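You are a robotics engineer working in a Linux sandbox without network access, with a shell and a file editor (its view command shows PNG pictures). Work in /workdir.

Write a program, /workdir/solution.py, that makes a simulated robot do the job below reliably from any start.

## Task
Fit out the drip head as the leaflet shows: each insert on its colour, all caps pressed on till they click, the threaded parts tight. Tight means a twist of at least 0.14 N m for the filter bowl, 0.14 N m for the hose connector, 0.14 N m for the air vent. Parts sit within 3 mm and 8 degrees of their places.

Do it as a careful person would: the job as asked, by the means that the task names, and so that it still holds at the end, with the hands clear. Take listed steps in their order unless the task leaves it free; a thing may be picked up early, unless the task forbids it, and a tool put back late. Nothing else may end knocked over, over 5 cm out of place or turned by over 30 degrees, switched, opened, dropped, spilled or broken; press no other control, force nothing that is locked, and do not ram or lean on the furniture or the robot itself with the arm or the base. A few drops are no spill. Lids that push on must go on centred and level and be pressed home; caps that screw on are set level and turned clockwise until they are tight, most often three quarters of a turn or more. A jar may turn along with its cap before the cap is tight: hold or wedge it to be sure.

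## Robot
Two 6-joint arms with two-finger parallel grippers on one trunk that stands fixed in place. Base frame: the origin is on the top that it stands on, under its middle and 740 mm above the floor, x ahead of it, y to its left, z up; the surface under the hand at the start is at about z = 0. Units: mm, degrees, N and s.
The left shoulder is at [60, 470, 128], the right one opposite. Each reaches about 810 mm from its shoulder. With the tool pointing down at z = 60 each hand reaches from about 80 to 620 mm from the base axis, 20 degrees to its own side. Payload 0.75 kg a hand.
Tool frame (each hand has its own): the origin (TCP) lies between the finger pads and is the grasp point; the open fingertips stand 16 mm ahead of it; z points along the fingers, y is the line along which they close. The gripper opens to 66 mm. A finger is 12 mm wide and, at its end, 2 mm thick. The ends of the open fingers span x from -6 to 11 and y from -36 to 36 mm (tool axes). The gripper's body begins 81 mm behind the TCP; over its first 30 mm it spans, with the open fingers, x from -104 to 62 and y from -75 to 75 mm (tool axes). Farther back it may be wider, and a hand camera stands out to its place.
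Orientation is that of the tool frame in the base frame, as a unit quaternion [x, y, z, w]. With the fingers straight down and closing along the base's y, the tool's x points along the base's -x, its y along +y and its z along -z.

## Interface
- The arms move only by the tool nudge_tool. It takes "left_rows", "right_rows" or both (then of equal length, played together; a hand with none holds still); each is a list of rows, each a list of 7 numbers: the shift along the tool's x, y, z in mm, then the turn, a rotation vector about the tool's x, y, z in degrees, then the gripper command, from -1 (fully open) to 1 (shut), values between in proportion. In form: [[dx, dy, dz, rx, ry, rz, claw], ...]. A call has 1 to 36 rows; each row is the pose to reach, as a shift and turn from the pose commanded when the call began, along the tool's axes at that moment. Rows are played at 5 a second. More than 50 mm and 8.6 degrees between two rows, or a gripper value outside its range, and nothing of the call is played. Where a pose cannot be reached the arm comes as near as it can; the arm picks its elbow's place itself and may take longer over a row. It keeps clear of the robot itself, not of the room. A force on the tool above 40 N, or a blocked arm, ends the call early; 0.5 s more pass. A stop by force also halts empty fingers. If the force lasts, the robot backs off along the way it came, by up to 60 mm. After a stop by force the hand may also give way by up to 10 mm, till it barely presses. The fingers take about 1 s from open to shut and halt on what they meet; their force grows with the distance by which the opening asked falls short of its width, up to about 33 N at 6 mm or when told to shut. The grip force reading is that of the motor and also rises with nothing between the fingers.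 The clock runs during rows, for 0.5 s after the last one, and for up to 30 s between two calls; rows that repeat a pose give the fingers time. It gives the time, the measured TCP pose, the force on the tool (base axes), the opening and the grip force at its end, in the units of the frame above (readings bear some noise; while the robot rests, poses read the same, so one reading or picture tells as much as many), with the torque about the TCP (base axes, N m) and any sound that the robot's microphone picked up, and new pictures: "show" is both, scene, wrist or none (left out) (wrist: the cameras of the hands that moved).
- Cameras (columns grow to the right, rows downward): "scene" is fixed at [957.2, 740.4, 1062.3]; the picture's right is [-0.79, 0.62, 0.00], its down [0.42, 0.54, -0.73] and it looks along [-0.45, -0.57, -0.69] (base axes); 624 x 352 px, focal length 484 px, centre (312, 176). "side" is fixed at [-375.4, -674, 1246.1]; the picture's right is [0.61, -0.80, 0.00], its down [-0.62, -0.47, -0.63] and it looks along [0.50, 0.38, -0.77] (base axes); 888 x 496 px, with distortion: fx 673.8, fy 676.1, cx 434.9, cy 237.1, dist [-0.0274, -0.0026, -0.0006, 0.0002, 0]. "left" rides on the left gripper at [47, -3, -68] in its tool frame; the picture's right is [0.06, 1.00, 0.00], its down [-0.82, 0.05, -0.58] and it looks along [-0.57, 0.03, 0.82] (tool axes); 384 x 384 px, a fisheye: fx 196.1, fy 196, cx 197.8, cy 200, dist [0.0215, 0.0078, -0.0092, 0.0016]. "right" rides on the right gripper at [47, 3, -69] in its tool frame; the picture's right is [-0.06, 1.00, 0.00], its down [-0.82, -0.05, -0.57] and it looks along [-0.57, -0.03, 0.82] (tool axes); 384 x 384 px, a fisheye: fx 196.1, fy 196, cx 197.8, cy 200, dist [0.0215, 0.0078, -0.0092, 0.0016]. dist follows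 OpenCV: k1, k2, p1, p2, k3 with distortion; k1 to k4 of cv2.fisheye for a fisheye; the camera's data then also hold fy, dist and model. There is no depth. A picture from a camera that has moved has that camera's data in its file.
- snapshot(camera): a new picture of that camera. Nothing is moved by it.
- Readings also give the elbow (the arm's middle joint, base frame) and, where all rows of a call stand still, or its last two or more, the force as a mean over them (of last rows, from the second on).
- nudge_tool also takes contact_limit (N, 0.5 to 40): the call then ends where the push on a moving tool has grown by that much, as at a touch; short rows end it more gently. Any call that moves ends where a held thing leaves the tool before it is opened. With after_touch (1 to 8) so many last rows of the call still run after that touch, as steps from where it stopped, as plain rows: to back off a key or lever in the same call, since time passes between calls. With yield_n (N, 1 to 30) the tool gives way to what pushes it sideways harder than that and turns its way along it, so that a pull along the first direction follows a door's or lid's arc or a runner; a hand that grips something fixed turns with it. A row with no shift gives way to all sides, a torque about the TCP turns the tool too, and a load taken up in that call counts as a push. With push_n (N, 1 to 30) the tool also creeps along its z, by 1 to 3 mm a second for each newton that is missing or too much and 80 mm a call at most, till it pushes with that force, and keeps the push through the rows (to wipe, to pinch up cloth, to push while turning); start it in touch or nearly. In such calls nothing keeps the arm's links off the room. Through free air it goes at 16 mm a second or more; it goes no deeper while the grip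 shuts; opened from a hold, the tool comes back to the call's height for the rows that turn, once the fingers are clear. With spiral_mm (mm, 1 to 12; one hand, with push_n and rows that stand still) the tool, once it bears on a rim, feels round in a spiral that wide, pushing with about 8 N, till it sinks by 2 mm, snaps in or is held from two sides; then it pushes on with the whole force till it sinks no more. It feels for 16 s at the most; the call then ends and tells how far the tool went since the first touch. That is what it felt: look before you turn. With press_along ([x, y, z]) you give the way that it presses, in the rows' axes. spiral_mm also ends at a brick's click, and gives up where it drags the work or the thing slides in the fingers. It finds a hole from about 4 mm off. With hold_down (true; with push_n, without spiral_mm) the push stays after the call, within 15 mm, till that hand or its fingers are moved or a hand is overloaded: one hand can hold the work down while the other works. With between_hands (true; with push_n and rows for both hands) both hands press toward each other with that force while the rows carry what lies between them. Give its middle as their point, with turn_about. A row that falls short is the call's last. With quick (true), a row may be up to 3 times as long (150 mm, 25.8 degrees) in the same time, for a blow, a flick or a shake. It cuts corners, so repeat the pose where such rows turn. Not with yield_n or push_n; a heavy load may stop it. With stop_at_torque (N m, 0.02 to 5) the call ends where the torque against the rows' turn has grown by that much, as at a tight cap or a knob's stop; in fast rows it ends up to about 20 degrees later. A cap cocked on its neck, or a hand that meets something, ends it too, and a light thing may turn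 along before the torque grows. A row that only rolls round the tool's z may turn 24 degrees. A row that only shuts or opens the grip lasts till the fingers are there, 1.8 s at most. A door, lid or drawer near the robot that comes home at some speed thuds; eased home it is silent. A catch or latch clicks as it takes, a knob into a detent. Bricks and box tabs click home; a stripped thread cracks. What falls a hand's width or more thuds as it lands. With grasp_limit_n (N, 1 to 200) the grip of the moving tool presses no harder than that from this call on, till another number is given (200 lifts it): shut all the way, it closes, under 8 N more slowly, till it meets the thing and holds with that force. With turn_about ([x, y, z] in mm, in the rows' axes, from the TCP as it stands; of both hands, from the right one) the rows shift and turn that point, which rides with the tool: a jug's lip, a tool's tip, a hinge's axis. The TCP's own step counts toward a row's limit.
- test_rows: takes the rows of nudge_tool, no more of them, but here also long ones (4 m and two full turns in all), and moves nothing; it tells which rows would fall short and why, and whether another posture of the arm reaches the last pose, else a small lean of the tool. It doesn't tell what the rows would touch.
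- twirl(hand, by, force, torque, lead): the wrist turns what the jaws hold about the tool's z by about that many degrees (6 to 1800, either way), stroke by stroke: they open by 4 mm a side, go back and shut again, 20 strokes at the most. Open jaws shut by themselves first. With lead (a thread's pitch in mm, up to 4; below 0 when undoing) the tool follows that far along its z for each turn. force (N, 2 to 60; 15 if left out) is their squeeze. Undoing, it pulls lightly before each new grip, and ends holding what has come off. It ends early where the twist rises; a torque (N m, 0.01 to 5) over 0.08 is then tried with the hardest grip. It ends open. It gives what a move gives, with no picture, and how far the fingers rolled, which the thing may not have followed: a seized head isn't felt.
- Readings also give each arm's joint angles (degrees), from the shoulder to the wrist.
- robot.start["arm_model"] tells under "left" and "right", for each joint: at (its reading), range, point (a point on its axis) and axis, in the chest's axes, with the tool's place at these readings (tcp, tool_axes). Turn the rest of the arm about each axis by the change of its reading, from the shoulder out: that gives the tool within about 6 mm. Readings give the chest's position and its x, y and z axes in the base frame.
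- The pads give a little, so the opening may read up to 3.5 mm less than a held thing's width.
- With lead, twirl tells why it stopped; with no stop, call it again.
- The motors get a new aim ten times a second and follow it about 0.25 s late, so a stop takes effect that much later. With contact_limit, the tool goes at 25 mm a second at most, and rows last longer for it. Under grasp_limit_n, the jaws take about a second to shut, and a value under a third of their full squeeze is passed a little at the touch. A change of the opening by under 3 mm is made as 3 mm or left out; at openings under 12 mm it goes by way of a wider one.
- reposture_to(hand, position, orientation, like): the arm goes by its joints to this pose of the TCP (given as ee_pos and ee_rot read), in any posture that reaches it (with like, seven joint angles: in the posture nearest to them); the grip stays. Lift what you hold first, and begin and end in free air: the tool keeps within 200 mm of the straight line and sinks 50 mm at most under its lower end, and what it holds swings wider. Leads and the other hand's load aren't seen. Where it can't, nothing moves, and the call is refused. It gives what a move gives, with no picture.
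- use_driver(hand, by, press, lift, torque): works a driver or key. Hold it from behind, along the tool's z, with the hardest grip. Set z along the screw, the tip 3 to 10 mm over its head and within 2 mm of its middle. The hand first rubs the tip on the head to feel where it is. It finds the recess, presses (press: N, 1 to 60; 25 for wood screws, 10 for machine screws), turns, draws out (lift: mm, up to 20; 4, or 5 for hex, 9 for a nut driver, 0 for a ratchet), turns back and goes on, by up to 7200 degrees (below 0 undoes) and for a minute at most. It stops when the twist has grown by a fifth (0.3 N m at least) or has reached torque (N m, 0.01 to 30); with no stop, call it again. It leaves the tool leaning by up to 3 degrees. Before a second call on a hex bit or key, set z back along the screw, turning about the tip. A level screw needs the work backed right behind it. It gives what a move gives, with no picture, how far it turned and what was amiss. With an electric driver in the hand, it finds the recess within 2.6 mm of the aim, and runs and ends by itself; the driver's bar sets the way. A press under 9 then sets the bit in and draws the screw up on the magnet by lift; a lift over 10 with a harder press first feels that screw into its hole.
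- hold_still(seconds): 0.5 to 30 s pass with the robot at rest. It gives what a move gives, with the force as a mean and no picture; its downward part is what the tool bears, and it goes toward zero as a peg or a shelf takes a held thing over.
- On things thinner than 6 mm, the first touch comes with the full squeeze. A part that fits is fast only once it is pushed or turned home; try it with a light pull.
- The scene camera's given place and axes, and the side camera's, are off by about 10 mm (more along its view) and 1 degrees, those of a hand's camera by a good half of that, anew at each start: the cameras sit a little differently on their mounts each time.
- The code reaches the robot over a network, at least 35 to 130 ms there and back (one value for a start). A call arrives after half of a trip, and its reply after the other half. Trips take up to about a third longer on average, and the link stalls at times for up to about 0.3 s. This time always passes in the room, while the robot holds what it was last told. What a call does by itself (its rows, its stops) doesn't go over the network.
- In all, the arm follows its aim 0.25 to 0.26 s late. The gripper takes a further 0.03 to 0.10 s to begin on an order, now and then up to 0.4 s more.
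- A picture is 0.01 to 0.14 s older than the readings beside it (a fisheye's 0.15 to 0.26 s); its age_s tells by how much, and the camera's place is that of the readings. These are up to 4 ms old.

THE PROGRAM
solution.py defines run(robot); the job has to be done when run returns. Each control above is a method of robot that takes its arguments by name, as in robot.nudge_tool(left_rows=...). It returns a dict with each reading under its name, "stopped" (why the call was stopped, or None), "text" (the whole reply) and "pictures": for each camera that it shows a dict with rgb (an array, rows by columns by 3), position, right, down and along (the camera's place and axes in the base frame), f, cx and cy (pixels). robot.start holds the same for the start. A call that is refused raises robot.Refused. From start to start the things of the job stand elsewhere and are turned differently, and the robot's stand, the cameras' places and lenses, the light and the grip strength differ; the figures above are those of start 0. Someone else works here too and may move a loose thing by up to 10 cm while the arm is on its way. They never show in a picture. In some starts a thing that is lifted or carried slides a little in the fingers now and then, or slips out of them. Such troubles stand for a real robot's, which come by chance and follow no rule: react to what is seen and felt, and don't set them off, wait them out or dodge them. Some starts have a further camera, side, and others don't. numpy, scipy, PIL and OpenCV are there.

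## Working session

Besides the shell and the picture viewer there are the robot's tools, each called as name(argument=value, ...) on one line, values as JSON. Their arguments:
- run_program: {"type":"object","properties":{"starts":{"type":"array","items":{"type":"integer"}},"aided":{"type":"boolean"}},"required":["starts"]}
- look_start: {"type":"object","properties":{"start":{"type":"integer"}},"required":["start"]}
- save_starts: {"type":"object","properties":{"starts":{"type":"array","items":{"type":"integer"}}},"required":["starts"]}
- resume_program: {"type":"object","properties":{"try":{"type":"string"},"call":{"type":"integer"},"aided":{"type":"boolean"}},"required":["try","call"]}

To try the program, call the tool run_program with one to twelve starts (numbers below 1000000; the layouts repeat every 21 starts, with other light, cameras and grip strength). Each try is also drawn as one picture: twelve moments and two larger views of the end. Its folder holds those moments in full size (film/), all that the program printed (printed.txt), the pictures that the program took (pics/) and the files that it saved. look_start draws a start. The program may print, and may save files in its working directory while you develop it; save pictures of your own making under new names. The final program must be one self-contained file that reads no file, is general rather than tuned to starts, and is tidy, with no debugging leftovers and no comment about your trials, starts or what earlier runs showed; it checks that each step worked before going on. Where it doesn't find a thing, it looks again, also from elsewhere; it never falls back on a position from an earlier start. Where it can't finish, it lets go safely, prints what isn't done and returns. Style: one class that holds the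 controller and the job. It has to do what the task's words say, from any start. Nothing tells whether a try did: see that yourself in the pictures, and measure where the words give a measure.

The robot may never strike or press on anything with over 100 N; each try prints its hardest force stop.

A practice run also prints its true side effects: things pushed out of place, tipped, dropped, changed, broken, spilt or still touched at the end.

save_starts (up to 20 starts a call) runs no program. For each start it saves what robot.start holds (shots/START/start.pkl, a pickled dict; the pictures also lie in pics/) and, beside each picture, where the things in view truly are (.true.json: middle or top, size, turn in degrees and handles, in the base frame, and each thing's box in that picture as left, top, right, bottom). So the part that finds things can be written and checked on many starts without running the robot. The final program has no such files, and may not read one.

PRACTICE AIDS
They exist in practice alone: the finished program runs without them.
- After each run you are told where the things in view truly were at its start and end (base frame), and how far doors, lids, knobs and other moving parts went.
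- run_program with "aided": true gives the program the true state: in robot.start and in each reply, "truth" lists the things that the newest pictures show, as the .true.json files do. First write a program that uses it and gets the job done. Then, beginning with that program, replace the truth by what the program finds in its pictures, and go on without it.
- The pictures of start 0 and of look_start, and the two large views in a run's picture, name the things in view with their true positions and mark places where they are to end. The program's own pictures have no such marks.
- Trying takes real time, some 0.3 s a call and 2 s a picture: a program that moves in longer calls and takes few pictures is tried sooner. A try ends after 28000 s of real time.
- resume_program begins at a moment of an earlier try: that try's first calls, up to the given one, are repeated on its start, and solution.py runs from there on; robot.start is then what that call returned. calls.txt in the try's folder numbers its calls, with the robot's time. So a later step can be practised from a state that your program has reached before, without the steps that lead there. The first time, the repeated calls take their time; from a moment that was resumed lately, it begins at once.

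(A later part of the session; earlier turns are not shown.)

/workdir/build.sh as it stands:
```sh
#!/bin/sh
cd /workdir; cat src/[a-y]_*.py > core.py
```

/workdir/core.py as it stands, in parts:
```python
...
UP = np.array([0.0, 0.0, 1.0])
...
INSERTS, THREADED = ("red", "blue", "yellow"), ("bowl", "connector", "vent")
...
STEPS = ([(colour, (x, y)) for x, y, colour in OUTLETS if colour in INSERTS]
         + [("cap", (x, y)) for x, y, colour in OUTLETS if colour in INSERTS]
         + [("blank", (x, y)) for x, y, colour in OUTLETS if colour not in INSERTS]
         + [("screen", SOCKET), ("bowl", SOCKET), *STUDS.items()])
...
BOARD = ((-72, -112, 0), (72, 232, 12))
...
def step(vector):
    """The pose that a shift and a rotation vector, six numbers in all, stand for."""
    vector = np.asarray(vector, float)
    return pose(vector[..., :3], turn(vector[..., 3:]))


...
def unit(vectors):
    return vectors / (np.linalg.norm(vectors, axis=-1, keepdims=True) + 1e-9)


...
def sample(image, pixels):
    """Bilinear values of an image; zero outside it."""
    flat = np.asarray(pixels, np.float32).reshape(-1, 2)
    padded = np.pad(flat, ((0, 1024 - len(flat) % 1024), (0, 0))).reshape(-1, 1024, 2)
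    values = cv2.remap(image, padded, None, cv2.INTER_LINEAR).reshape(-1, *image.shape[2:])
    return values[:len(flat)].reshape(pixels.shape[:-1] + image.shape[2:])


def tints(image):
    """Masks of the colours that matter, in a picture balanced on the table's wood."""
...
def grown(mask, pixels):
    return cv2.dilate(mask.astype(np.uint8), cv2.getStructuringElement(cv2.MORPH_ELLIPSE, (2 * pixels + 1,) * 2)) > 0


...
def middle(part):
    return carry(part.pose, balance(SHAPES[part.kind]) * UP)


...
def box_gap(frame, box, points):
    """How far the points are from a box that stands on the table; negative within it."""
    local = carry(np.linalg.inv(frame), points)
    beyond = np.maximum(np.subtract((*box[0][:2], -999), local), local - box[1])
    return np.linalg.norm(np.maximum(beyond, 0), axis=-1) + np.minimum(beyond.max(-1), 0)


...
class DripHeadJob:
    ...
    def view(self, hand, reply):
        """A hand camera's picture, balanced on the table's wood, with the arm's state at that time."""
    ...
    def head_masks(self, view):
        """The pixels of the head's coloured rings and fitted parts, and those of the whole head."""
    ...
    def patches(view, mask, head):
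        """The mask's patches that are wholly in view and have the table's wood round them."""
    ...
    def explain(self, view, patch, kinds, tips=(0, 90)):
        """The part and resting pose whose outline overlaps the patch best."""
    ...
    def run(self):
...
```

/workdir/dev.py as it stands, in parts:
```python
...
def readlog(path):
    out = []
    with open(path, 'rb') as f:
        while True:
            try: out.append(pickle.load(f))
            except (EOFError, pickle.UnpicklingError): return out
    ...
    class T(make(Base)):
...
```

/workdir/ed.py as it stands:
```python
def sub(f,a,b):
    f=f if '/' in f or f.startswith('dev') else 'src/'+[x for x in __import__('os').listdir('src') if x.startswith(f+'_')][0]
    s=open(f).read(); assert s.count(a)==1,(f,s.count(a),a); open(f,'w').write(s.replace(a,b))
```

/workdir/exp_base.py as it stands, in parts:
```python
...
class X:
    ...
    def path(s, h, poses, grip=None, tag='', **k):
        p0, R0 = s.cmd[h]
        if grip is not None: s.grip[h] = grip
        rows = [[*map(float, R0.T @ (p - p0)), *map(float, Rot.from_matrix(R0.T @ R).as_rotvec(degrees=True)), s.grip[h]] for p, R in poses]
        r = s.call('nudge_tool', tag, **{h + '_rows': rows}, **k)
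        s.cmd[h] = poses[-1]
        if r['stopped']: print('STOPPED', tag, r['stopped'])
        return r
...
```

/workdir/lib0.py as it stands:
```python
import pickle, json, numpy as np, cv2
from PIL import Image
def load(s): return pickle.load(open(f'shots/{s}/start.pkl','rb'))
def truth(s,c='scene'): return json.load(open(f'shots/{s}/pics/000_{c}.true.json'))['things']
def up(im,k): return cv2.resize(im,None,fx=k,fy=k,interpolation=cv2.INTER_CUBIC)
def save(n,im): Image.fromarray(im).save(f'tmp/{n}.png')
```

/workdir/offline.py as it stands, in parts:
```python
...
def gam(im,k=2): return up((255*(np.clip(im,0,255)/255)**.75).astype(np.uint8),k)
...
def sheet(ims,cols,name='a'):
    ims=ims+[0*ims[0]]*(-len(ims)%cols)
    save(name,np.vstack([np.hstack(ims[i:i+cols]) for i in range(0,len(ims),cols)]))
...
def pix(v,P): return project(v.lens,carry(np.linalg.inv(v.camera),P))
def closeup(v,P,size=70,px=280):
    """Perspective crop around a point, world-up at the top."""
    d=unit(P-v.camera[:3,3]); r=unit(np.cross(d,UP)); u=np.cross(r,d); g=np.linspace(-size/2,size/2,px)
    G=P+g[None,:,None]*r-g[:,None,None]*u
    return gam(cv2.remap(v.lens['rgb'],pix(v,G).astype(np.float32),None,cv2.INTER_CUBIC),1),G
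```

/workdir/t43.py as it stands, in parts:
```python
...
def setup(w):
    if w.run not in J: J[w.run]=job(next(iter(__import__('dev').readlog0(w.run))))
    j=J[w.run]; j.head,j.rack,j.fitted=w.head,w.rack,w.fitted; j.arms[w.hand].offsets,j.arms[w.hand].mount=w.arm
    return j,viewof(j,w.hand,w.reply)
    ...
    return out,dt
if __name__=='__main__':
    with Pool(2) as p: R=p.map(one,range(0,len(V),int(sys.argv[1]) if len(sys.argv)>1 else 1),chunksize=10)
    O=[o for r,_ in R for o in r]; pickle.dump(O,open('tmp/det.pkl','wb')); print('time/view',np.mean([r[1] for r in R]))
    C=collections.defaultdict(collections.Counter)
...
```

View /workdir/tmp/a.png

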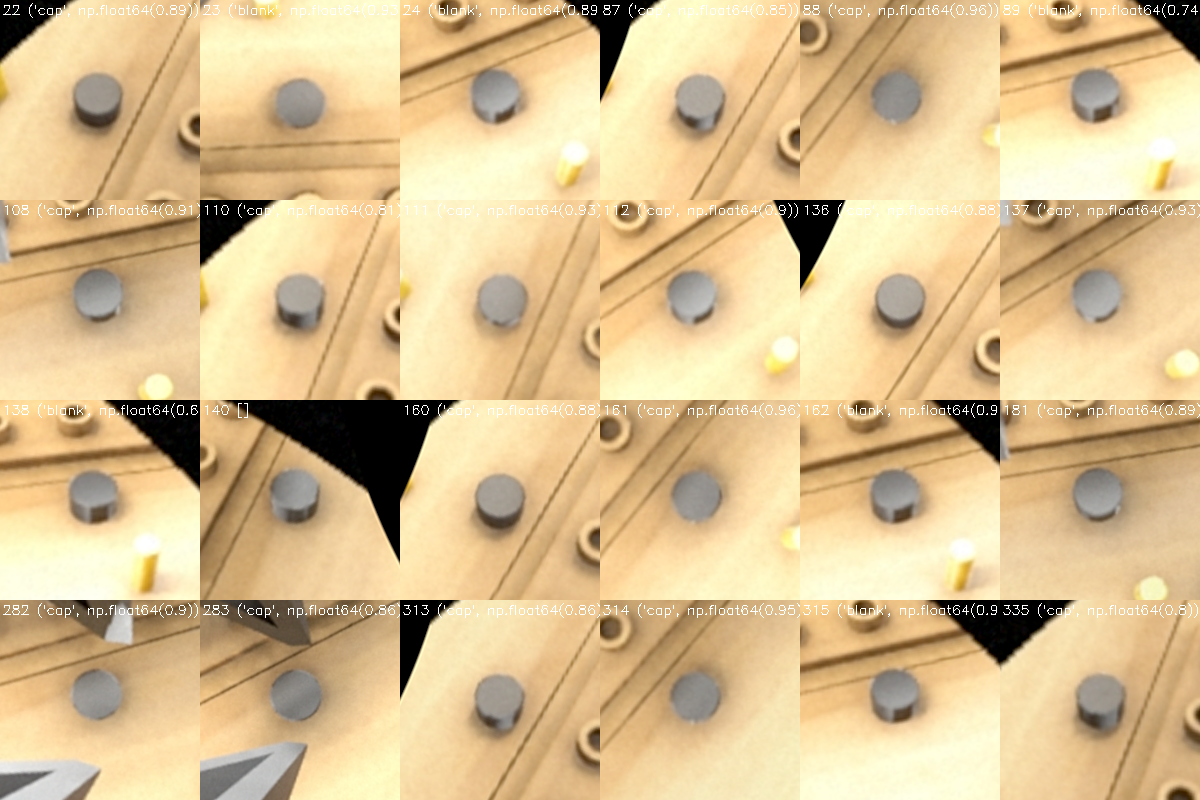

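```bash
cd /workdir; cat > t42.py <<'E'
"""collects all views (survey + drops + job) with truth into one pickle for detector tests"""
from offline import *
import sys
def readsome(path,n=520):
    out=[]
    with open(path,'rb') as f:
        while len(out)<n:
            try: out.append(pickle.load(f))
            except Exception: break
    return out
V=[]
for d in [d for r in sys.argv[1:] for d in sorted(glob.glob(f'runs/{r}_start*'))]:
    f=sorted(glob.glob(d+'/state_*.pkl'),key=lambda s:int(s.split('_')[-1][:-4]))
    if not f: continue
    S=[(int(x.split('_')[-1][:-4]),pickle.load(open(x,'rb'))) for x in f]
    L=readsome(d+'/log.pkl',340 if d.endswith('117') else 520); T=np.array([t['centre'] for t in L[0][2]['truth']]); E=[]; D=S[0][1]
    for p in D['parts']:
        m=middle(p); k=np.linalg.norm((T-m)[:,:2],axis=1).argmin()
        if np.linalg.norm((T[k]-m)[:2])<25 and p.votes>.5: E.append((m-T[k])*(1,1,0))
    for l in L[1:]:
        n=l[4]['n']
        if n<17 or not l[2].get('pictures') or l[2]['stopped']: continue
        h=list(l[2]['pictures'])[0]; r=l[2]
        if r[h+'_grasp_force']>15 and r[h+'_gripper_width']<50: continue
        if d[5:8]!='016' and l[3]!='survey' and (r[h+'_ee_pos'][2]<72 or l[3] in THREADED and r[h+'_ee_pos'][2]>90 or box_gap(D['head'],BOARD,np.array(r[h+'_ee_pos'])*(1,1,0))<0): continue
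        fitted=[s for k,s in S if k<=n]; fitted=fitted[-1]['fitted'] if fitted else []
        V.append(Record(run=d[5:],n=n,tag=l[3],hand=h,reply=r,off=np.median(E,0),head=D['head'],rack=D['rack'],fitted=[Record(kind=p.kind,seat=p.seat) for p in fitted],arm=(D['arms'][h].offsets,D['arms'][h].mount)))
pickle.dump(V,open('tmp/allviews.pkl','wb')); print(len(V))
E
python3 t42.py 016 015 017; free -g | head -2; time python3 t43.py
```

```text
1503
               total        used        free      shared  buff/cache   available
Mem:               3           0           1           0           2           3
time/view 0.13693192063850002
('blank', 0, 0) {'ok': 182, 'kind:cap': 23, 'miss': 1}
('blank', 0, 1) {'ok': 244, 'kind:cap': 8, 'miss': 4, 'tip90': 1}
('blank', 90, 0) {'tip0': 3, 'ok': 1}
('blank', 90, 1) {'tip0': 2}
('blank', 180, 0) {'tip0': 5}
('blank', 180, 1) {'tip0': 6, 'miss': 1}
('blue', 0, 0) {'ok': 171, 'miss': 3}
('blue', 0, 1) {'ok': 166, 'miss': 4}
('blue', 90, 0) {'ok': 8}
('blue', 90, 1) {'ok': 3}
('bowl', 0, 0) {'ok': 65, 'miss': 8}
('bowl', 0, 1) {'ok': 44, 'miss': 4}
('cap', 0, 0) {'ok': 491, 'miss': 1}
('cap', 0, 1) {'ok': 589, 'miss': 6}
('cap', 90, 0) {'ok': 7, 'tip0': 15}
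('cap', 90, 1) {'tip0': 17, 'ok': 4}
('false', 0, 0) {'connector': 151, 'vent': 178, 'yellow': 35, 'screen': 2, 'cap': 9, 'red': 8, 'bowl': 1}
('red', 0, 0) {'ok': 156, 'miss': 6}
('red', 0, 1) {'ok': 165, 'tip90': 6, 'miss': 9, 'kind:screen': 1}
('red', 90, 0) {'ok': 15}
('red', 90, 1) {'tip0': 5, 'ok': 10}
('screen', 0, 0) {'ok': 77, 'miss': 2}
('screen', 0, 1) {'ok': 45, 'miss': 11, 'kind:cap': 1}
('screen', 90, 0) {'ok': 6, 'kind:cap': 1}
('screen', 90, 1) {'kind:red': 1, 'ok': 2}
('yellow', 0, 0) {'ok': 148, 'miss': 9}
('yellow', 0, 1) {'miss': 9, 'ok': 140}
('yellow', 90, 0) {'ok': 7}
('yellow', 90, 1) {'miss': 1}
real	2m1.061s
user	3m56.394s
sys	0m1.010s
```

```bash
cd /workdir; cat > t49.py <<'E'
from t43 import *
O=pickle.load(open('tmp/det.pkl','rb')); byv=collections.defaultdict(list)
for o in O:
    if o.kind in('cap','blank','bowl') and o.f is not None: byv[o.i].append(o)
def feats(i):
    j,v=setup(V[i]); rings,head=j.head_masks(v); grey=v.tints['grey']&~head&~grown(v.tints['blue'],2); out=[]
    for patch in j.patches(v,grey,head):
        c=np.argwhere(patch).mean(0)[::-1]
        o=min(byv[i],key=lambda o:np.linalg.norm(pix(v,middle(o.f))-c))
        if np.linalg.norm(pix(v,middle(o.f))-c)>18 or patch.sum()<60: continue
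        ring=grown(patch,9)&~grown(patch,2); core=~grown(~patch,2)
        if core.sum()<10: continue
        lg=np.log(v.image+8); S=np.median(lg[ring],0)
        out.append(Record(kind=o.kind,tilt=o.tilt,ob=o.ob,run=V[i].run,n=V[i].n,rel=lg[core]-S,S=S,all=lg[patch]-S,im=closeup(v,o.P,70,90)[0],f=o.f.kind))
    return out
if __name__=='__main__':
    with Pool(2) as p: R=[o for r in p.map(feats,sorted(byv),chunksize=10) for o in r]
    pickle.dump(R,open('tmp/grey.pkl','wb'))
    ser=lambda fx,fy:[([fx(r) for r in R if r.kind==k],[fy(r) for r in R if r.kind==k]) for k in('blank','cap','bowl')]
    def scatter(series,title,size=(560,420)):
        W,H=size; im=np.full((H,W,3),255,np.uint8); X=np.concatenate([s[0] for s in series]);Y=np.concatenate([s[1] for s in series])
        x0,x1,y0,y1=X.min(),X.max(),Y.min(),Y.max(); f=lambda x,y:(int(45+(x-x0)/(x1-x0)*(W-60)),int(H-25-(y-y0)/(y1-y0)*(H-50)))
        for t in np.linspace(0,1,6):
            x,y=x0+t*(x1-x0),y0+t*(y1-y0); cv2.line(im,f(x,y0),f(x,y1),(225,)*3); cv2.line(im,f(x0,y),f(x1,y),(225,)*3)
            cv2.putText(im,f'{x:.2f}',(f(x,y0)[0]-14,H-8),0,.38,(0,0,0)); cv2.putText(im,f'{y:.2f}',(2,f(x0,y)[1]+4),0,.38,(0,0,0))
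        for s,c in zip(series,[(220,0,0),(0,0,220),(0,150,0)]):
            for x,y in zip(*s): cv2.circle(im,f(x,y),1,c,-1)
        cv2.putText(im,title,(50,15),0,.5,(0,0,0)); return im
    g=lambda r:np.percentile(r.all[:,1],40)
    sheet([scatter(ser(g,lambda r:np.median(r.rel[:,0]-r.rel[:,2])),'g40 vs R-B'),scatter(ser(lambda r:np.median(r.rel[:,0]),lambda r:np.median(r.rel[:,2])),'R vs B'),
      scatter(ser(lambda r:np.percentile(r.rel[:,0],50),lambda r:np.median(r.rel[:,0]-r.rel[:,2]+r.S[0]-r.S[2])),'R vs abs R-B'),scatter(ser(lambda r:np.percentile(r.rel[:,0],20),lambda r:np.percentile(r.rel[:,0],80)),'R20 vs R80')],2)
E
time python3 t49.py
```

```text
real	0m21.559s
user	0m38.398s
sys	0m1.666s
```

View /workdir/tmp/a.png

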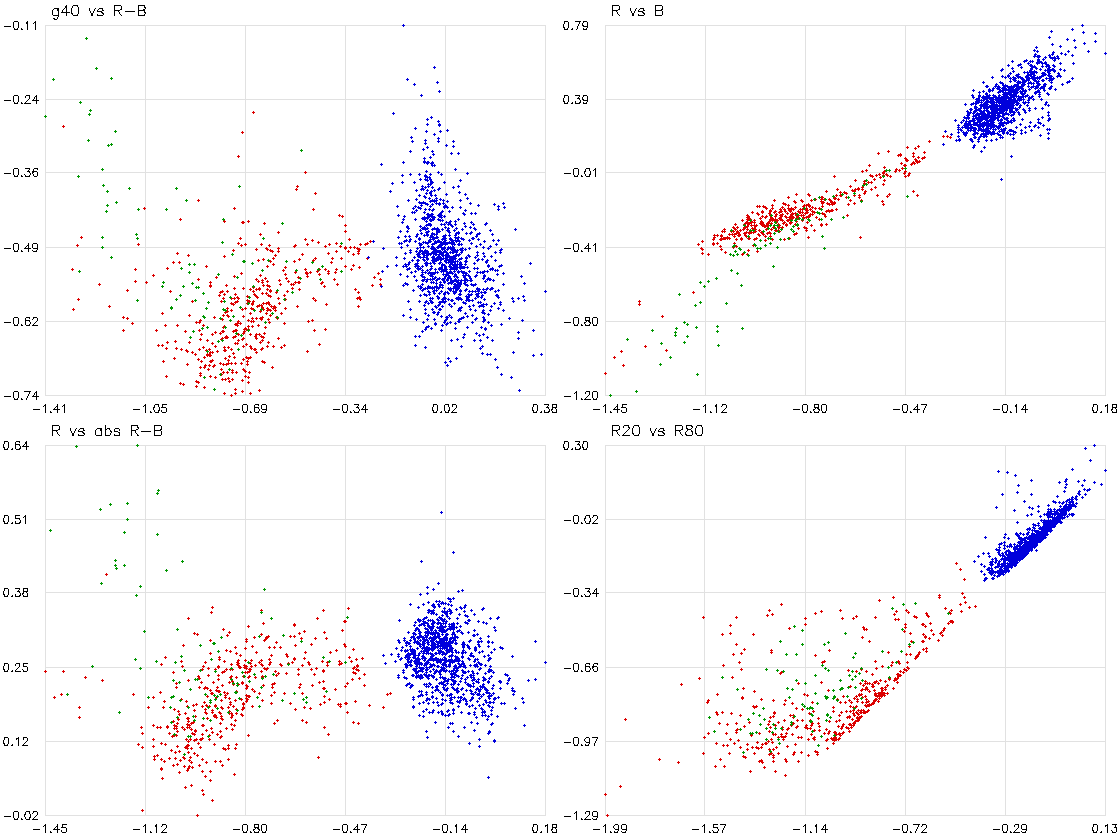

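```bash
cd /workdir; cat > t50.py <<'E'
from t43 import *
O=pickle.load(open('tmp/det.pkl','rb')); ims=[]
sel=[o for o in O if o.kind==sys.argv[1] and o.f is None][:24] if len(sys.argv)<3 else [o for o in O if o.kind is None and o.f.kind==sys.argv[1]][:24]
for o in sel:
    j,v=setup(V[o.i]); im,G=closeup(v,o.P,80,140); m=np.zeros(v.image.shape,np.uint8)
    for k,c in dict(yellow=(255,255,0),red=(255,0,0),grey=(128,128,128),wood=(120,80,30),blue=(0,0,255),orange=(255,128,0),green=(0,255,0)).items(): m[v.tints[k]]=c
    m=cv2.remap(m,pix(v,G).astype(np.float32),None,cv2.INTER_NEAREST)
    cv2.putText(im,f'{V[o.i].run[2:3]}/{V[o.i].run[9:]} {V[o.i].n} {o.ob:.0f}',(2,12),0,.4,(0,0,255),1); ims.append(np.hstack([im,m]))
sheet(ims,4)
E
python3 t50.py yellow
```

```text
(no output)
```

View /workdir/tmp/a.png

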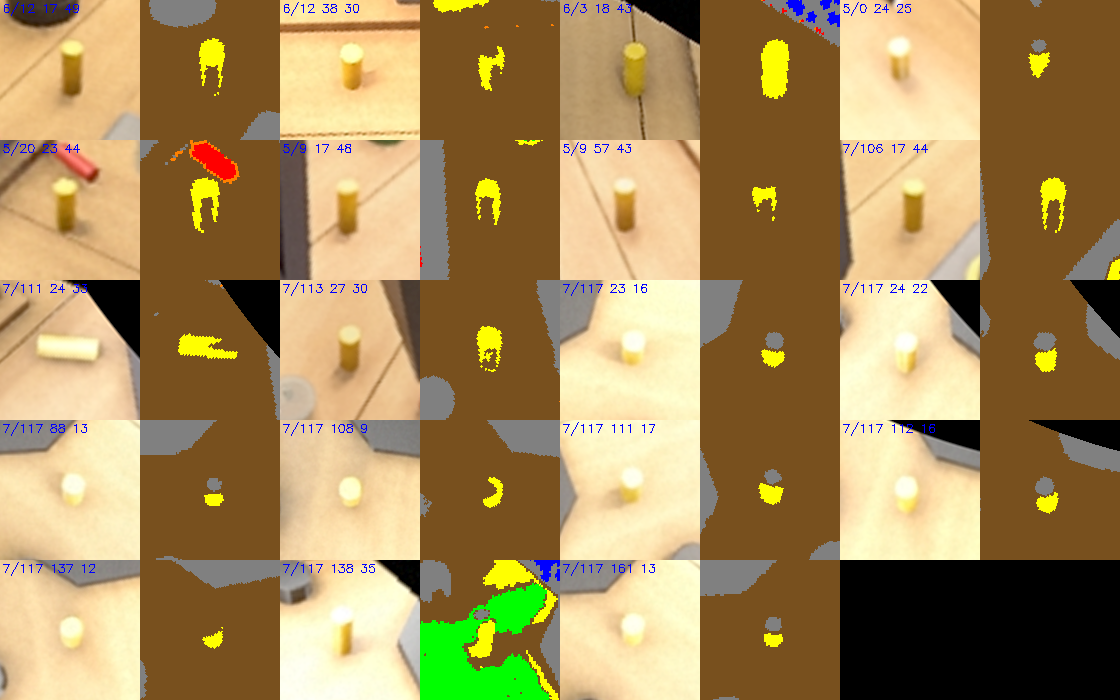

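```bash
cd /workdir; cat > t51.py <<'E'
from t43 import *
O=pickle.load(open('tmp/det.pkl','rb'))
for o in [o for o in O if o.kind=='yellow' and o.f is None]:
    j,v=setup(V[o.i]); e=unit((v.camera[:3,3]-o.P)*(1,1,0)); pts=np.array([o.P+16.5*UP,o.P+5.8*e-4*UP]); px=pix(v,pts); raw=v.lens['rgb'].astype(np.float32)
    m=np.zeros(v.free.shape,bool); m[int(px[0,1]),int(px[0,0])]=1; ring=grown(m,22)&~grown(m,16)
    lg=np.log(sample(v.image,px)+8); S=np.log(np.median(v.image[ring],0)+8)
    print(V[o.i].run[4:],V[o.i].n,'top',sample(raw,px)[0].round(),'side',sample(raw,px)[1].round(),'table',np.median(raw[ring],0),'warm',np.r_[lg[:,0]-lg[:,1],S[0]-S[1]],'gold',np.r_[lg[:,1]-lg[:,2],S[1]-S[2]],'light',sample(v.image,px)[:,1].round())
E
python3 t51.py
```

```text
start12 17 top [255. 250. 128.] side [122.  72.   6.] table [227. 170. 100.] warm [0.02 0.48 0.27] gold [0.66 1.78 0.52] light [252.  73.]
start12 38 top [254. 254. 177.] side [202. 128.  17.] table [255. 210. 125.] warm [-0.01  0.42  0.17] gold [0.42 1.72 0.56] light [229. 116.]
start3 18 top [218. 186.  52.] side [155. 117.  13.] table [156. 121.  76.] warm [0.18 0.3  0.27] gold [1.25 1.94 0.52] light [235. 146.]
start0 24 top [249. 194. 110.] side [228. 178. 127.] table [254.  209.5 146. ] warm [0.24 0.24 0.19] gold [0.62 0.41 0.44] light [176. 161.]
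start20 23 top [255. 238. 116.] side [115.  69.   7.] table [221. 166. 103.] warm [0.09 0.48 0.29] gold [0.79 1.62 0.55] light [233.  70.]
start9 17 top [254. 238. 155.] side [140.  86.  10.] table [241. 188. 131.] warm [0.09 0.47 0.26] gold [0.59 1.69 0.5 ] light [213.  77.]
start9 57 top [252. 228. 158.] side [133.  78.  12.] table [246. 199. 141.] warm [0.1  0.49 0.21] gold [0.51 1.47 0.48] light [211.  73.]
start106 17 top [255. 249. 151.] side [141.  89.   6.] table [245. 196. 128.] warm [0.05 0.45 0.24] gold [0.59 1.89 0.5 ] light [224.  81.]
start111 24 top [224. 179. 120.] side [176. 134.  88.] table [223. 176. 116.] warm [0.28 0.32 0.3 ] gold [0.57 0.58 0.58] light [158. 119.]
start113 27 top [239. 223. 151.] side [135.  83.  11.] table [230. 176. 117.] warm [0.04 0.43 0.23] gold [0.46 1.64 0.47] light [249.  92.]
start117 23 top [253. 254. 235.] side [232. 181.  58.] table [255.  241.  174.5] warm [0.02 0.25 0.07] gold [0.15 1.09 0.39] light [235. 170.]
start117 24 top [255. 255. 245.] side [235. 185.  56.] table [254. 233. 171.] warm [0.02 0.25 0.11] gold [0.11 1.13 0.37] light [229. 167.]
start117 88 top [255. 255. 225.] side [247. 212.  97.] table [252. 222. 158.] warm [0.03 0.17 0.15] gold [0.2  0.79 0.4 ] light [242. 202.]
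start117 108 top [255. 255. 193.] side [253. 232. 131.] table [241. 199. 138.] warm [0.04 0.12 0.22] gold [0.38 0.65 0.46] light [229. 209.]
start117 111 top [253. 254. 229.] side [217. 169.  69.] table [255. 239. 178.] warm [0.03 0.26 0.09] gold [0.19 0.89 0.37] light [237. 160.]
start117 112 top [255. 255. 223.] side [254. 237.  96.] table [254. 225. 156.] warm [0.03 0.1  0.15] gold [0.21 0.91 0.42] light [222. 206.]
start117 137 top [255. 255. 208.] side [254. 239. 130.] table [251. 210. 147.] warm [0.04 0.09 0.21] gold [0.29 0.66 0.42] light [229. 215.]
start117 138 top [255. 255. 245.] side [195. 140.  58.] table [255.  237.  174.5] warm [-0.13  0.19 -0.06] gold [0.22 0.97 0.47] light [340. 190.]
start117 161 top [255. 255. 234.] side [254. 232. 111.] table [254. 231. 164.] warm [0.03 0.12 0.12] gold [0.16 0.76 0.4 ] light [235. 214.]
```

```bash
cd /workdir; cp -r src src_bak_017; cat > /tmp/e1.py <<'E'
import sys; sys.path.insert(0,'/workdir')
from ed import sub
sub('b','''def tints(image):
    """Masks of the colours that matter, in a picture balanced on the table's wood."""''','''def tints(image, glare):
    """Masks of the colours that matter, in a picture balanced on the table's wood; glare bleaches yellow."""''')
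sub('b','''    found["blue"] |= grown''','''    found["yellow"] |= (golden > 1.25) & (warm > 0) & (warm < 0.56)
    bleached = glare & (image[..., 2] > 1.15 * cv2.medianBlur(np.clip(image[..., 2], 0, 255).astype(np.uint8), 71))
    found["yellow"] |= bleached & grown(found["yellow"] & grown(bleached, 3), 14)
    found["blue"] |= grown''')
sub('c','view.tints = tints(image)','view.tints = tints(image, lens["rgb"][..., :2].min(2) > 240)')
sub('e','''                if tint == "grey":
                    light = view.image[..., 1]
                    dark = np.percentile(light[patch], 40) < 0.72 * np.median(light[grown(patch, 9) & ~patch])
                    kinds = ("blank", "bowl") if dark else ("cap",)
                if (part := self.explain(view, patch, kinds)) and part.score > 0.5:
                    found.append(part)
        return found
''','''                part = self.explain(view, patch, self.grey_kinds(view, patch) if tint == "grey" else kinds)
                if part and part.score > 0.5:
                    found.append(part)
        return found

    def grey_kinds(self, view, patch):
        """What a grey patch may be: a clear cap is about as light as the table, the black parts only in their sheen."""
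        red, core = view.image[..., 0] + 8, ~grown(~patch, 2)
        lightness = np.percentile(red[core if core.any() else patch], 20) / np.median(red[grown(patch, 9) & ~grown(patch, 2)])
        clear = lightness > 0.6 and self.wanted("cap") > 0
        return ("cap",) * int(clear) + ("blank", "bowl") * int(lightness < 0.68 or not clear)
''')
sub('h','''    def loose(self, kind):''','''    def wanted(self, kind):
        """How many parts of this kind are still to be fitted."""
        return sum(step[0] == kind for step in STEPS[len(self.fitted):])

    def loose(self, kind):''')
sub('h','''        wanted = sum(step[0] == kind for step in STEPS[len(self.fitted):])
''','')
sub('h','>= wanted:','>= self.wanted(kind):')
E
python3 /tmp/e1.py; ./build.sh; time python3 t43.py
```

```text
time/view 0.15438833192278367
('blank', 0, 0) {'ok': 199, 'kind:cap': 6, 'miss': 1}
('blank', 0, 1) {'ok': 252, 'miss': 4, 'tip90': 1}
('blank', 90, 0) {'tip0': 3, 'ok': 1}
('blank', 90, 1) {'tip0': 2}
('blank', 180, 0) {'tip0': 5}
('blank', 180, 1) {'tip0': 6, 'miss': 1}
('blue', 0, 0) {'ok': 171, 'miss': 3}
('blue', 0, 1) {'ok': 166, 'miss': 4}
('blue', 90, 0) {'ok': 8}
('blue', 90, 1) {'ok': 3}
('bowl', 0, 0) {'ok': 67, 'miss': 6}
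('bowl', 0, 1) {'ok': 44, 'miss': 4}
('cap', 0, 0) {'ok': 491, 'miss': 1}
('cap', 0, 1) {'ok': 586, 'kind:blank': 2, 'miss': 8}
('cap', 90, 0) {'ok': 7, 'tip0': 15}
('cap', 90, 1) {'tip0': 17, 'ok': 4}
('false', 0, 0) {'connector': 151, 'vent': 178, 'yellow': 37, 'screen': 2, 'cap': 7, 'red': 8, 'blank': 1, 'bowl': 1}
('red', 0, 0) {'ok': 156, 'miss': 6}
('red', 0, 1) {'ok': 165, 'tip90': 6, 'miss': 9, 'kind:screen': 1}
('red', 90, 0) {'ok': 15}
('red', 90, 1) {'tip0': 5, 'ok': 10}
('screen', 0, 0) {'ok': 77, 'miss': 2}
('screen', 0, 1) {'ok': 45, 'miss': 11, 'kind:cap': 1}
('screen', 90, 0) {'ok': 6, 'kind:cap': 1}
('screen', 90, 1) {'kind:red': 1, 'ok': 2}
('yellow', 0, 0) {'ok': 157}
('yellow', 0, 1) {'ok': 147, 'miss': 3, 'tip90': 1}
('yellow', 90, 0) {'ok': 7}
('yellow', 90, 1) {'ok': 1}
real	2m22.001s
user	4m37.482s
sys	0m1.060s
```

```bash
cd /workdir; for s in 106 119; do echo "### $s"; awk '/===== cap/{c++} c==1' runs/017_start$s/dev.txt | cut -c1-210; done
```

```text
### 106
[116 t231] ===== cap (-28, -25)
[116 t231] plan cap [ 494.23 -400.89   16.55] tip 0 right slant 0 cost 0.0 direct
[117 t235]   locate True [ 493.92 -399.69   -1.21] moved [ 0.64  0.46 -1.21]
[118 t237]   locate True [ 494.29 -399.76   -0.9 ] moved [ 0.37 -0.08  0.3 ]
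[119 t238]   desc z 19.4 err [-0.08  0.94 -1.72] tilt 0.3 F [3.7, -0.2, 5.4] M [0.01, 0.37, 0.04]
[121 t242]   hold [ 2.55 -0.11 30.74] [-0.03  0.  ] d [ 0.06 -0.11 -0.04] (51, 0.64) w 25.2
[122 t245]   head (273, 0.73) [-0.18  0.   -0.63  0.1  -0.11 -0.  ]
[122 t245]   hold [ 1.86 -0.33 33.73] [-0.03  0.01] d [-0.69 -0.22  2.99] (52, 0.63) w 25.2
[123 t247]   desc z 59.3 err [-0.05 -0.27 -0.67] tilt 0.2 F [0.6, 2.6, 6.0] M [-0.33, 0.15, -0.03]
[124 t248]   desc z 48.6 err [ 0.31  0.68 -0.43] tilt 0.3 F [2.7, 5.3, 5.8] M [-0.26, 0.1, -0.04]
[125 t249]   desc z 46.1 err [0.01 0.92 0.12] tilt 0.5 F [0.9, 3.5, 4.2] M [0.11, -0.17, -0.02]
[126 t251]   press 12 None z 44.1 err [ 0.    0.59 -1.85] tilt 0.1 F [-6.0, -6.1, 5.8] M [0.46, -0.14, -0.04]
[127 t252]   press 21 None z 44.3 err [-0.4  -0.24 -1.74] tilt 0.2 F [11.7, 22.4, 4.4] M [0.44, -0.26, -0.02]
[128 t254]   press 28 None z 43.9 err [-0.33 -0.34 -2.11] tilt 0.2 F [1.3, 6.2, 16.8] M [0.25, -0.05, -0.03]
[128 t254] SETBACK the cap part did not click
[130 t258]   hold [ 0.21 -0.37 32.76] [0.05 0.01] d [-1.65 -0.04 -0.97] (52, 0.65) w 25.2
[131 t260]   desc z 3.3 err [ 0.49 -0.77 -0.72] tilt 0.2 F [-0.2, 4.0, 6.2] M [-0.38, 0.0, 0.06]
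[132 t261]   desc z -2.1 err [0.7  0.01 0.37] tilt 0.1 F [4.1, 11.2, 13.1] M [-0.59, 0.14, 0.03]
[135 t265]   released [('clear out', [180.0, -45.0, 21.0], 0, [0.0, 42.0])]
[135 t265] plan cap [180.75 -45.61  16.55] tip 0 right slant 0 cost 0.8 direct
[136 t269]   locate True [180.4  -45.64  -1.46] moved [-0.22  0.33 -1.46]
[137 t271]   locate True [180.29 -45.87  -0.74] moved [-0.11 -0.23  0.71]
[138 t272]   desc z 22.0 err [ 0.18 -1.19  0.72] tilt 0.2 F [0.3, 3.4, 5.9] M [-0.4, 0.02, 0.02]
[140 t275]   hold [ 2.2   0.03 34.02] [-0.02 -0.  ] d [ 0.09  0.03 -0.01] (55, 0.64) w 25.8
[141 t280]   head (267, 0.75) [ 0.03  0.21 -0.13  0.1  -0.07  0.03]
[141 t280]   hold [ 2.22 -0.07 34.02] [-0.02 -0.  ] d [ 0.02 -0.1   0.  ] (44, 0.5) w 25.8
[142 t282]   desc z 59.6 err [-0.33 -0.27 -0.36] tilt 0.1 F [1.8, 4.1, 6.0] M [-0.34, 0.14, 0.01]
[143 t283]   desc z 48.6 err [ 0.16  0.43 -0.4 ] tilt 0.1 F [0.8, 3.0, 6.3] M [-0.36, 0.12, 0.0]
[144 t284]   desc z 46.6 err [0.01 0.59 0.6 ] tilt 0.2 F [0.6, 2.2, 7.6] M [-0.42, 0.18, 0.0]
[145 t286]    ! {'heard': 'snap'}
[145 t286]   press 12 None z 45.2 err [-0.31  0.51 -0.77] tilt 0.2 F [7.4, 11.2, 17.0] M [-0.36, 0.3, 0.01]
[148 t289]   released [('blue flow', [302.0, -95.0, 55.0], 0, [38.0, 72.0]), ('clear out', [302.0, -95.0, 67.0], 0, [46.0, 88.0])]
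[148 t289] checkpoint 148 
### 119
[116 t237] ===== cap (-28, -25)
[116 t237] plan cap [ 242.9  -185.12   16.55] tip 0 right slant 0 cost 0.1 direct
[117 t240]   locate True [ 243.35 -184.36   -0.55] moved [-0.2  -0.06 -0.55]
[118 t242]   locate True [ 244.04 -184.69   -0.5 ] moved [ 0.69 -0.33  0.05]
[119 t243]   desc z 22.2 err [0.46 0.21 0.7 ] tilt 0.3 F [0.6, 2.8, 7.7] M [-0.44, 0.13, 0.0]
[121 t246]   hold [-0.52 -0.65 37.96] [0.05 0.01] d [-3.87 -0.65  4.94] (58, 0.59) w 25.8
[122 t249]   head (286, 0.78) [ 0.19  0.07 -0.33  0.08 -0.03 -0.09]
[122 t249]   hold [-0.42 -0.5  37.96] [0.05 0.01] d [ 0.1   0.15 -0.  ] (54, 0.56) w 25.8
[123 t251]   desc z 60.3 err [0.26 0.33 0.3 ] tilt 0.2 F [1.8, 3.1, 7.1] M [-0.44, 0.19, -0.01]
[124 t252]   desc z 50.6 err [0.1  0.46 1.64] tilt 0.2 F [3.8, 4.8, 12.2] M [-0.33, 0.35, -0.04]
[125 t253]   desc z 50.0 err [ 0.36 -0.06  4.01] tilt 0.3 F [4.5, 8.2, 17.8] M [-0.35, 0.43, -0.1]
[126 t254]   press 12 None z 41.2 err [ 0.7   0.11 -4.83] tilt 0.1 F [6.8, 7.9, 10.5] M [-0.33, 0.06, 0.01]
[127 t256]   press 21 None z 41.8 err [ 0.42  0.51 -4.2 ] tilt 0.2 F [10.7, 13.2, 4.2] M [-0.41, 0.02, 0.04]
[128 t258]   press 28 None z 41.2 err [ 0.53  0.24 -4.8 ] tilt 0.2 F [10.0, 8.7, 4.1] M [-0.11, -0.09, 0.03]
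[128 t258] SETBACK the cap part did not click
[130 t262]   hold [-0.11 -0.19 31.62] [0.15 0.  ] d [ 0.31  0.31 -6.33] (69, 0.75) w 25.8
[131 t264]   desc z 4.1 err [0.01 0.56 0.12] tilt 0.1 F [3.4, 1.6, 7.1] M [-0.35, 0.34, 0.09]
[132 t265]   desc z 1.0 err [0.15 0.97 3.53] tilt 0.2 F [5.8, 5.2, 17.9] M [-0.41, 0.43, -0.03]
[135 t269]   released [('clear out', [374.0, -258.0, 21.0], 0, [0.0, 42.0])]
[135 t269] plan cap [ 379.97 -254.09   16.55] tip 0 right slant 0 cost 0.8 direct
[136 t270]   locate True [ 379.59 -254.36   -0.35] moved [-0.07 -0.02 -0.35]
[137 t272]   locate True [ 379.28 -254.66    0.62] moved [-0.31 -0.3   0.96]
[138 t274]   desc z 22.9 err [ 0.43 -0.09  0.25] tilt 0.2 F [3.1, 1.5, 6.4] M [-0.21, 0.41, -0.07]
[140 t277]   hold [ 3.22 -0.11 32.79] [-0.02  0.  ] d [-0.28 -0.11 -0.03] (48, 0.56) w 25.8
[141 t280]   head (239, 0.8) [ 0.17 -0.39 -0.25  0.04 -0.04 -0.04]
[141 t280]   hold [ 3.32 -0.09 32.8 ] [-0.02  0.  ] d [0.1  0.02 0.  ] (54, 0.63) w 25.8
[142 t281]   desc z 60.0 err [-0.28  0.22 -0.03] tilt 0.1 F [1.4, 3.2, 6.7] M [-0.44, 0.14, 0.01]
[143 t282]   desc z 49.2 err [ 0.05 -0.53  0.23] tilt 0.3 F [2.0, 3.6, 7.0] M [-0.38, 0.2, 0.0]
[144 t283]   desc z 46.4 err [ 0.07 -0.55  0.43] tilt 0.4 F [3.3, 4.1, 9.7] M [-0.42, 0.3, -0.01]
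[145 t285]    ! {'heard': 'snap'}
[145 t285]   press 12 None z 45.4 err [ 0.54 -0.07 -0.57] tilt 0.2 F [11.4, 17.9, 5.2] M [-0.45, 0.02, 0.01]
[148 t288]   released [('blue flow', [302.0, -95.0, 55.0], 0, [38.0, 72.0]), ('clear out', [302.0, -95.0, 67.0], 0, [46.0, 88.0])]
[148 t288] checkpoint 148 
```

```bash
cd /workdir; for x in "107 198" "112 119" "106 188" "110 220"; do set -- $x; echo "### $1"; grep -B4 -A4 "^\[$2 .*SETBACK" runs/017_start$1/dev.txt | cut -c1-200; done; python3 - <<'E'
from offline import *
ims=[]
for s,n in((107,198),(112,119),(106,188),(110,220)):
    L=readlog(f'runs/017_start{s}/log.pkl')
    for m in (n-1,n):
        e=[l for l in L[1:] if l[4]['n']==m][0]
        im=gam(list(e[2]['pictures'].values())[0]['rgb'],.8) if e[2]['pictures'] else np.zeros((307,307,3),np.uint8); cv2.putText(im,f'{s} {m}',(4,18),0,.6,(255,255,255),2); ims.append(im)
sheet(ims,4)
E
```

```text
### 107
[196 t363] ===== blank (-28, -75)
[196 t363] plan blank [ 481.58 -481.14    7.65] tip 0 right slant 0 cost 0.3 direct
[197 t368]   locate True [ 480.83 -480.25   -0.26] moved [-1.32  0.55 -0.26]
[198 t370]   locate False [ 480.83 -480.25    0.  ] moved [0. 0. 0.]
[198 t370] SETBACK the blank part is no longer under the hand
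[199 t372] plan blank [  75.94 -276.89    7.65] tip 0 right slant -12 cost 4.2 direct
[200 t378]   locate True [  75.03 -276.41    0.02] moved [-0.26 -1.03  0.02]
[201 t380]   locate True [  74.48 -275.97   -0.17] moved [-0.55  0.44 -0.17]
[202 t382]   desc z 8.8 err [ 0.   -0.02  0.  ] tilt 0.1 F [0.7, 1.7, 7.4] M [-0.31, -0.07, 0.06]
### 112
[117 t242] ===== cap (-28, -25)
[117 t242] plan cap [ 580.13 -365.74   16.55] tip 0 right slant 0 cost 0.2 direct
[118 t247]   locate True [ 580.   -364.36   -2.18] moved [ 0.56 -0.01 -2.18]
[119 t249]   locate False [ 580.   -364.36   -2.18] moved [0. 0. 0.]
[119 t249] SETBACK the cap part is no longer under the hand
[120 t251] plan cap [ 488.48 -262.66   16.55] tip 0 right slant 0 cost 0.1 direct
[121 t254]   locate True [ 485.92 -263.35   -0.97] moved [-0.06  0.44 -0.97]
[122 t256]   locate True [ 486.04 -263.23   -1.58] moved [ 0.12  0.12 -0.61]
[123 t258]   desc z 20.0 err [-0.5   0.93 -0.43] tilt 0.1 F [4.2, 2.6, 5.1] M [-0.21, 0.29, 0.04]
### 106
[187 t356] ===== cap (28, 25)
[187 t356] plan cap [ 144.52 -138.43   16.55] tip 0 right slant 0 cost 0.1 direct
[188 t359]   locate False [ 144.52 -138.43    0.  ] moved [0. 0. 0.]
[188 t359]   examine cap False 0 -> 0 [0. 0. 1.] False []
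[188 t359] SETBACK the cap part is not where it was seen
[189 t361] plan cap [483.97  65.05  16.55] tip 0 left slant 24 cost 2.1 direct
[191 t369]   locate True [482.88  65.72   1.  ] moved [-3.24  2.41  1.  ]
[192 t370]   locate True [481.92  66.25   1.64] moved [-0.96  0.53  0.64]
[193 t372]   desc z 23.6 err [-0.67 -0.51  0.01] tilt 0.4 F [-0.1, -1.3, 6.2] M [0.35, 0.25, -0.02]
### 110
[218 t409]   released [('blanking ', [358.0, -95.0, 54.0], 0, [46.0, 62.0])]
[218 t409] checkpoint 218 
[218 t409] ===== screen (0, 143.2)
[218 t409] plan screen [204.87  61.39  27.6 ] tip 0 left slant 0 cost 0.0 direct
[220 t417] SETBACK the screen part is not where it was seen
[221 t418] survey right 12
[233 t446] survey left 12
[245 t474] plan screen [174.82 151.49  27.6 ] tip 0 left slant 0 cost 0.0 direct
[246 t477]   locate True [174.23 150.45  -0.94] moved [ 0.13 -0.33 -0.94]
```

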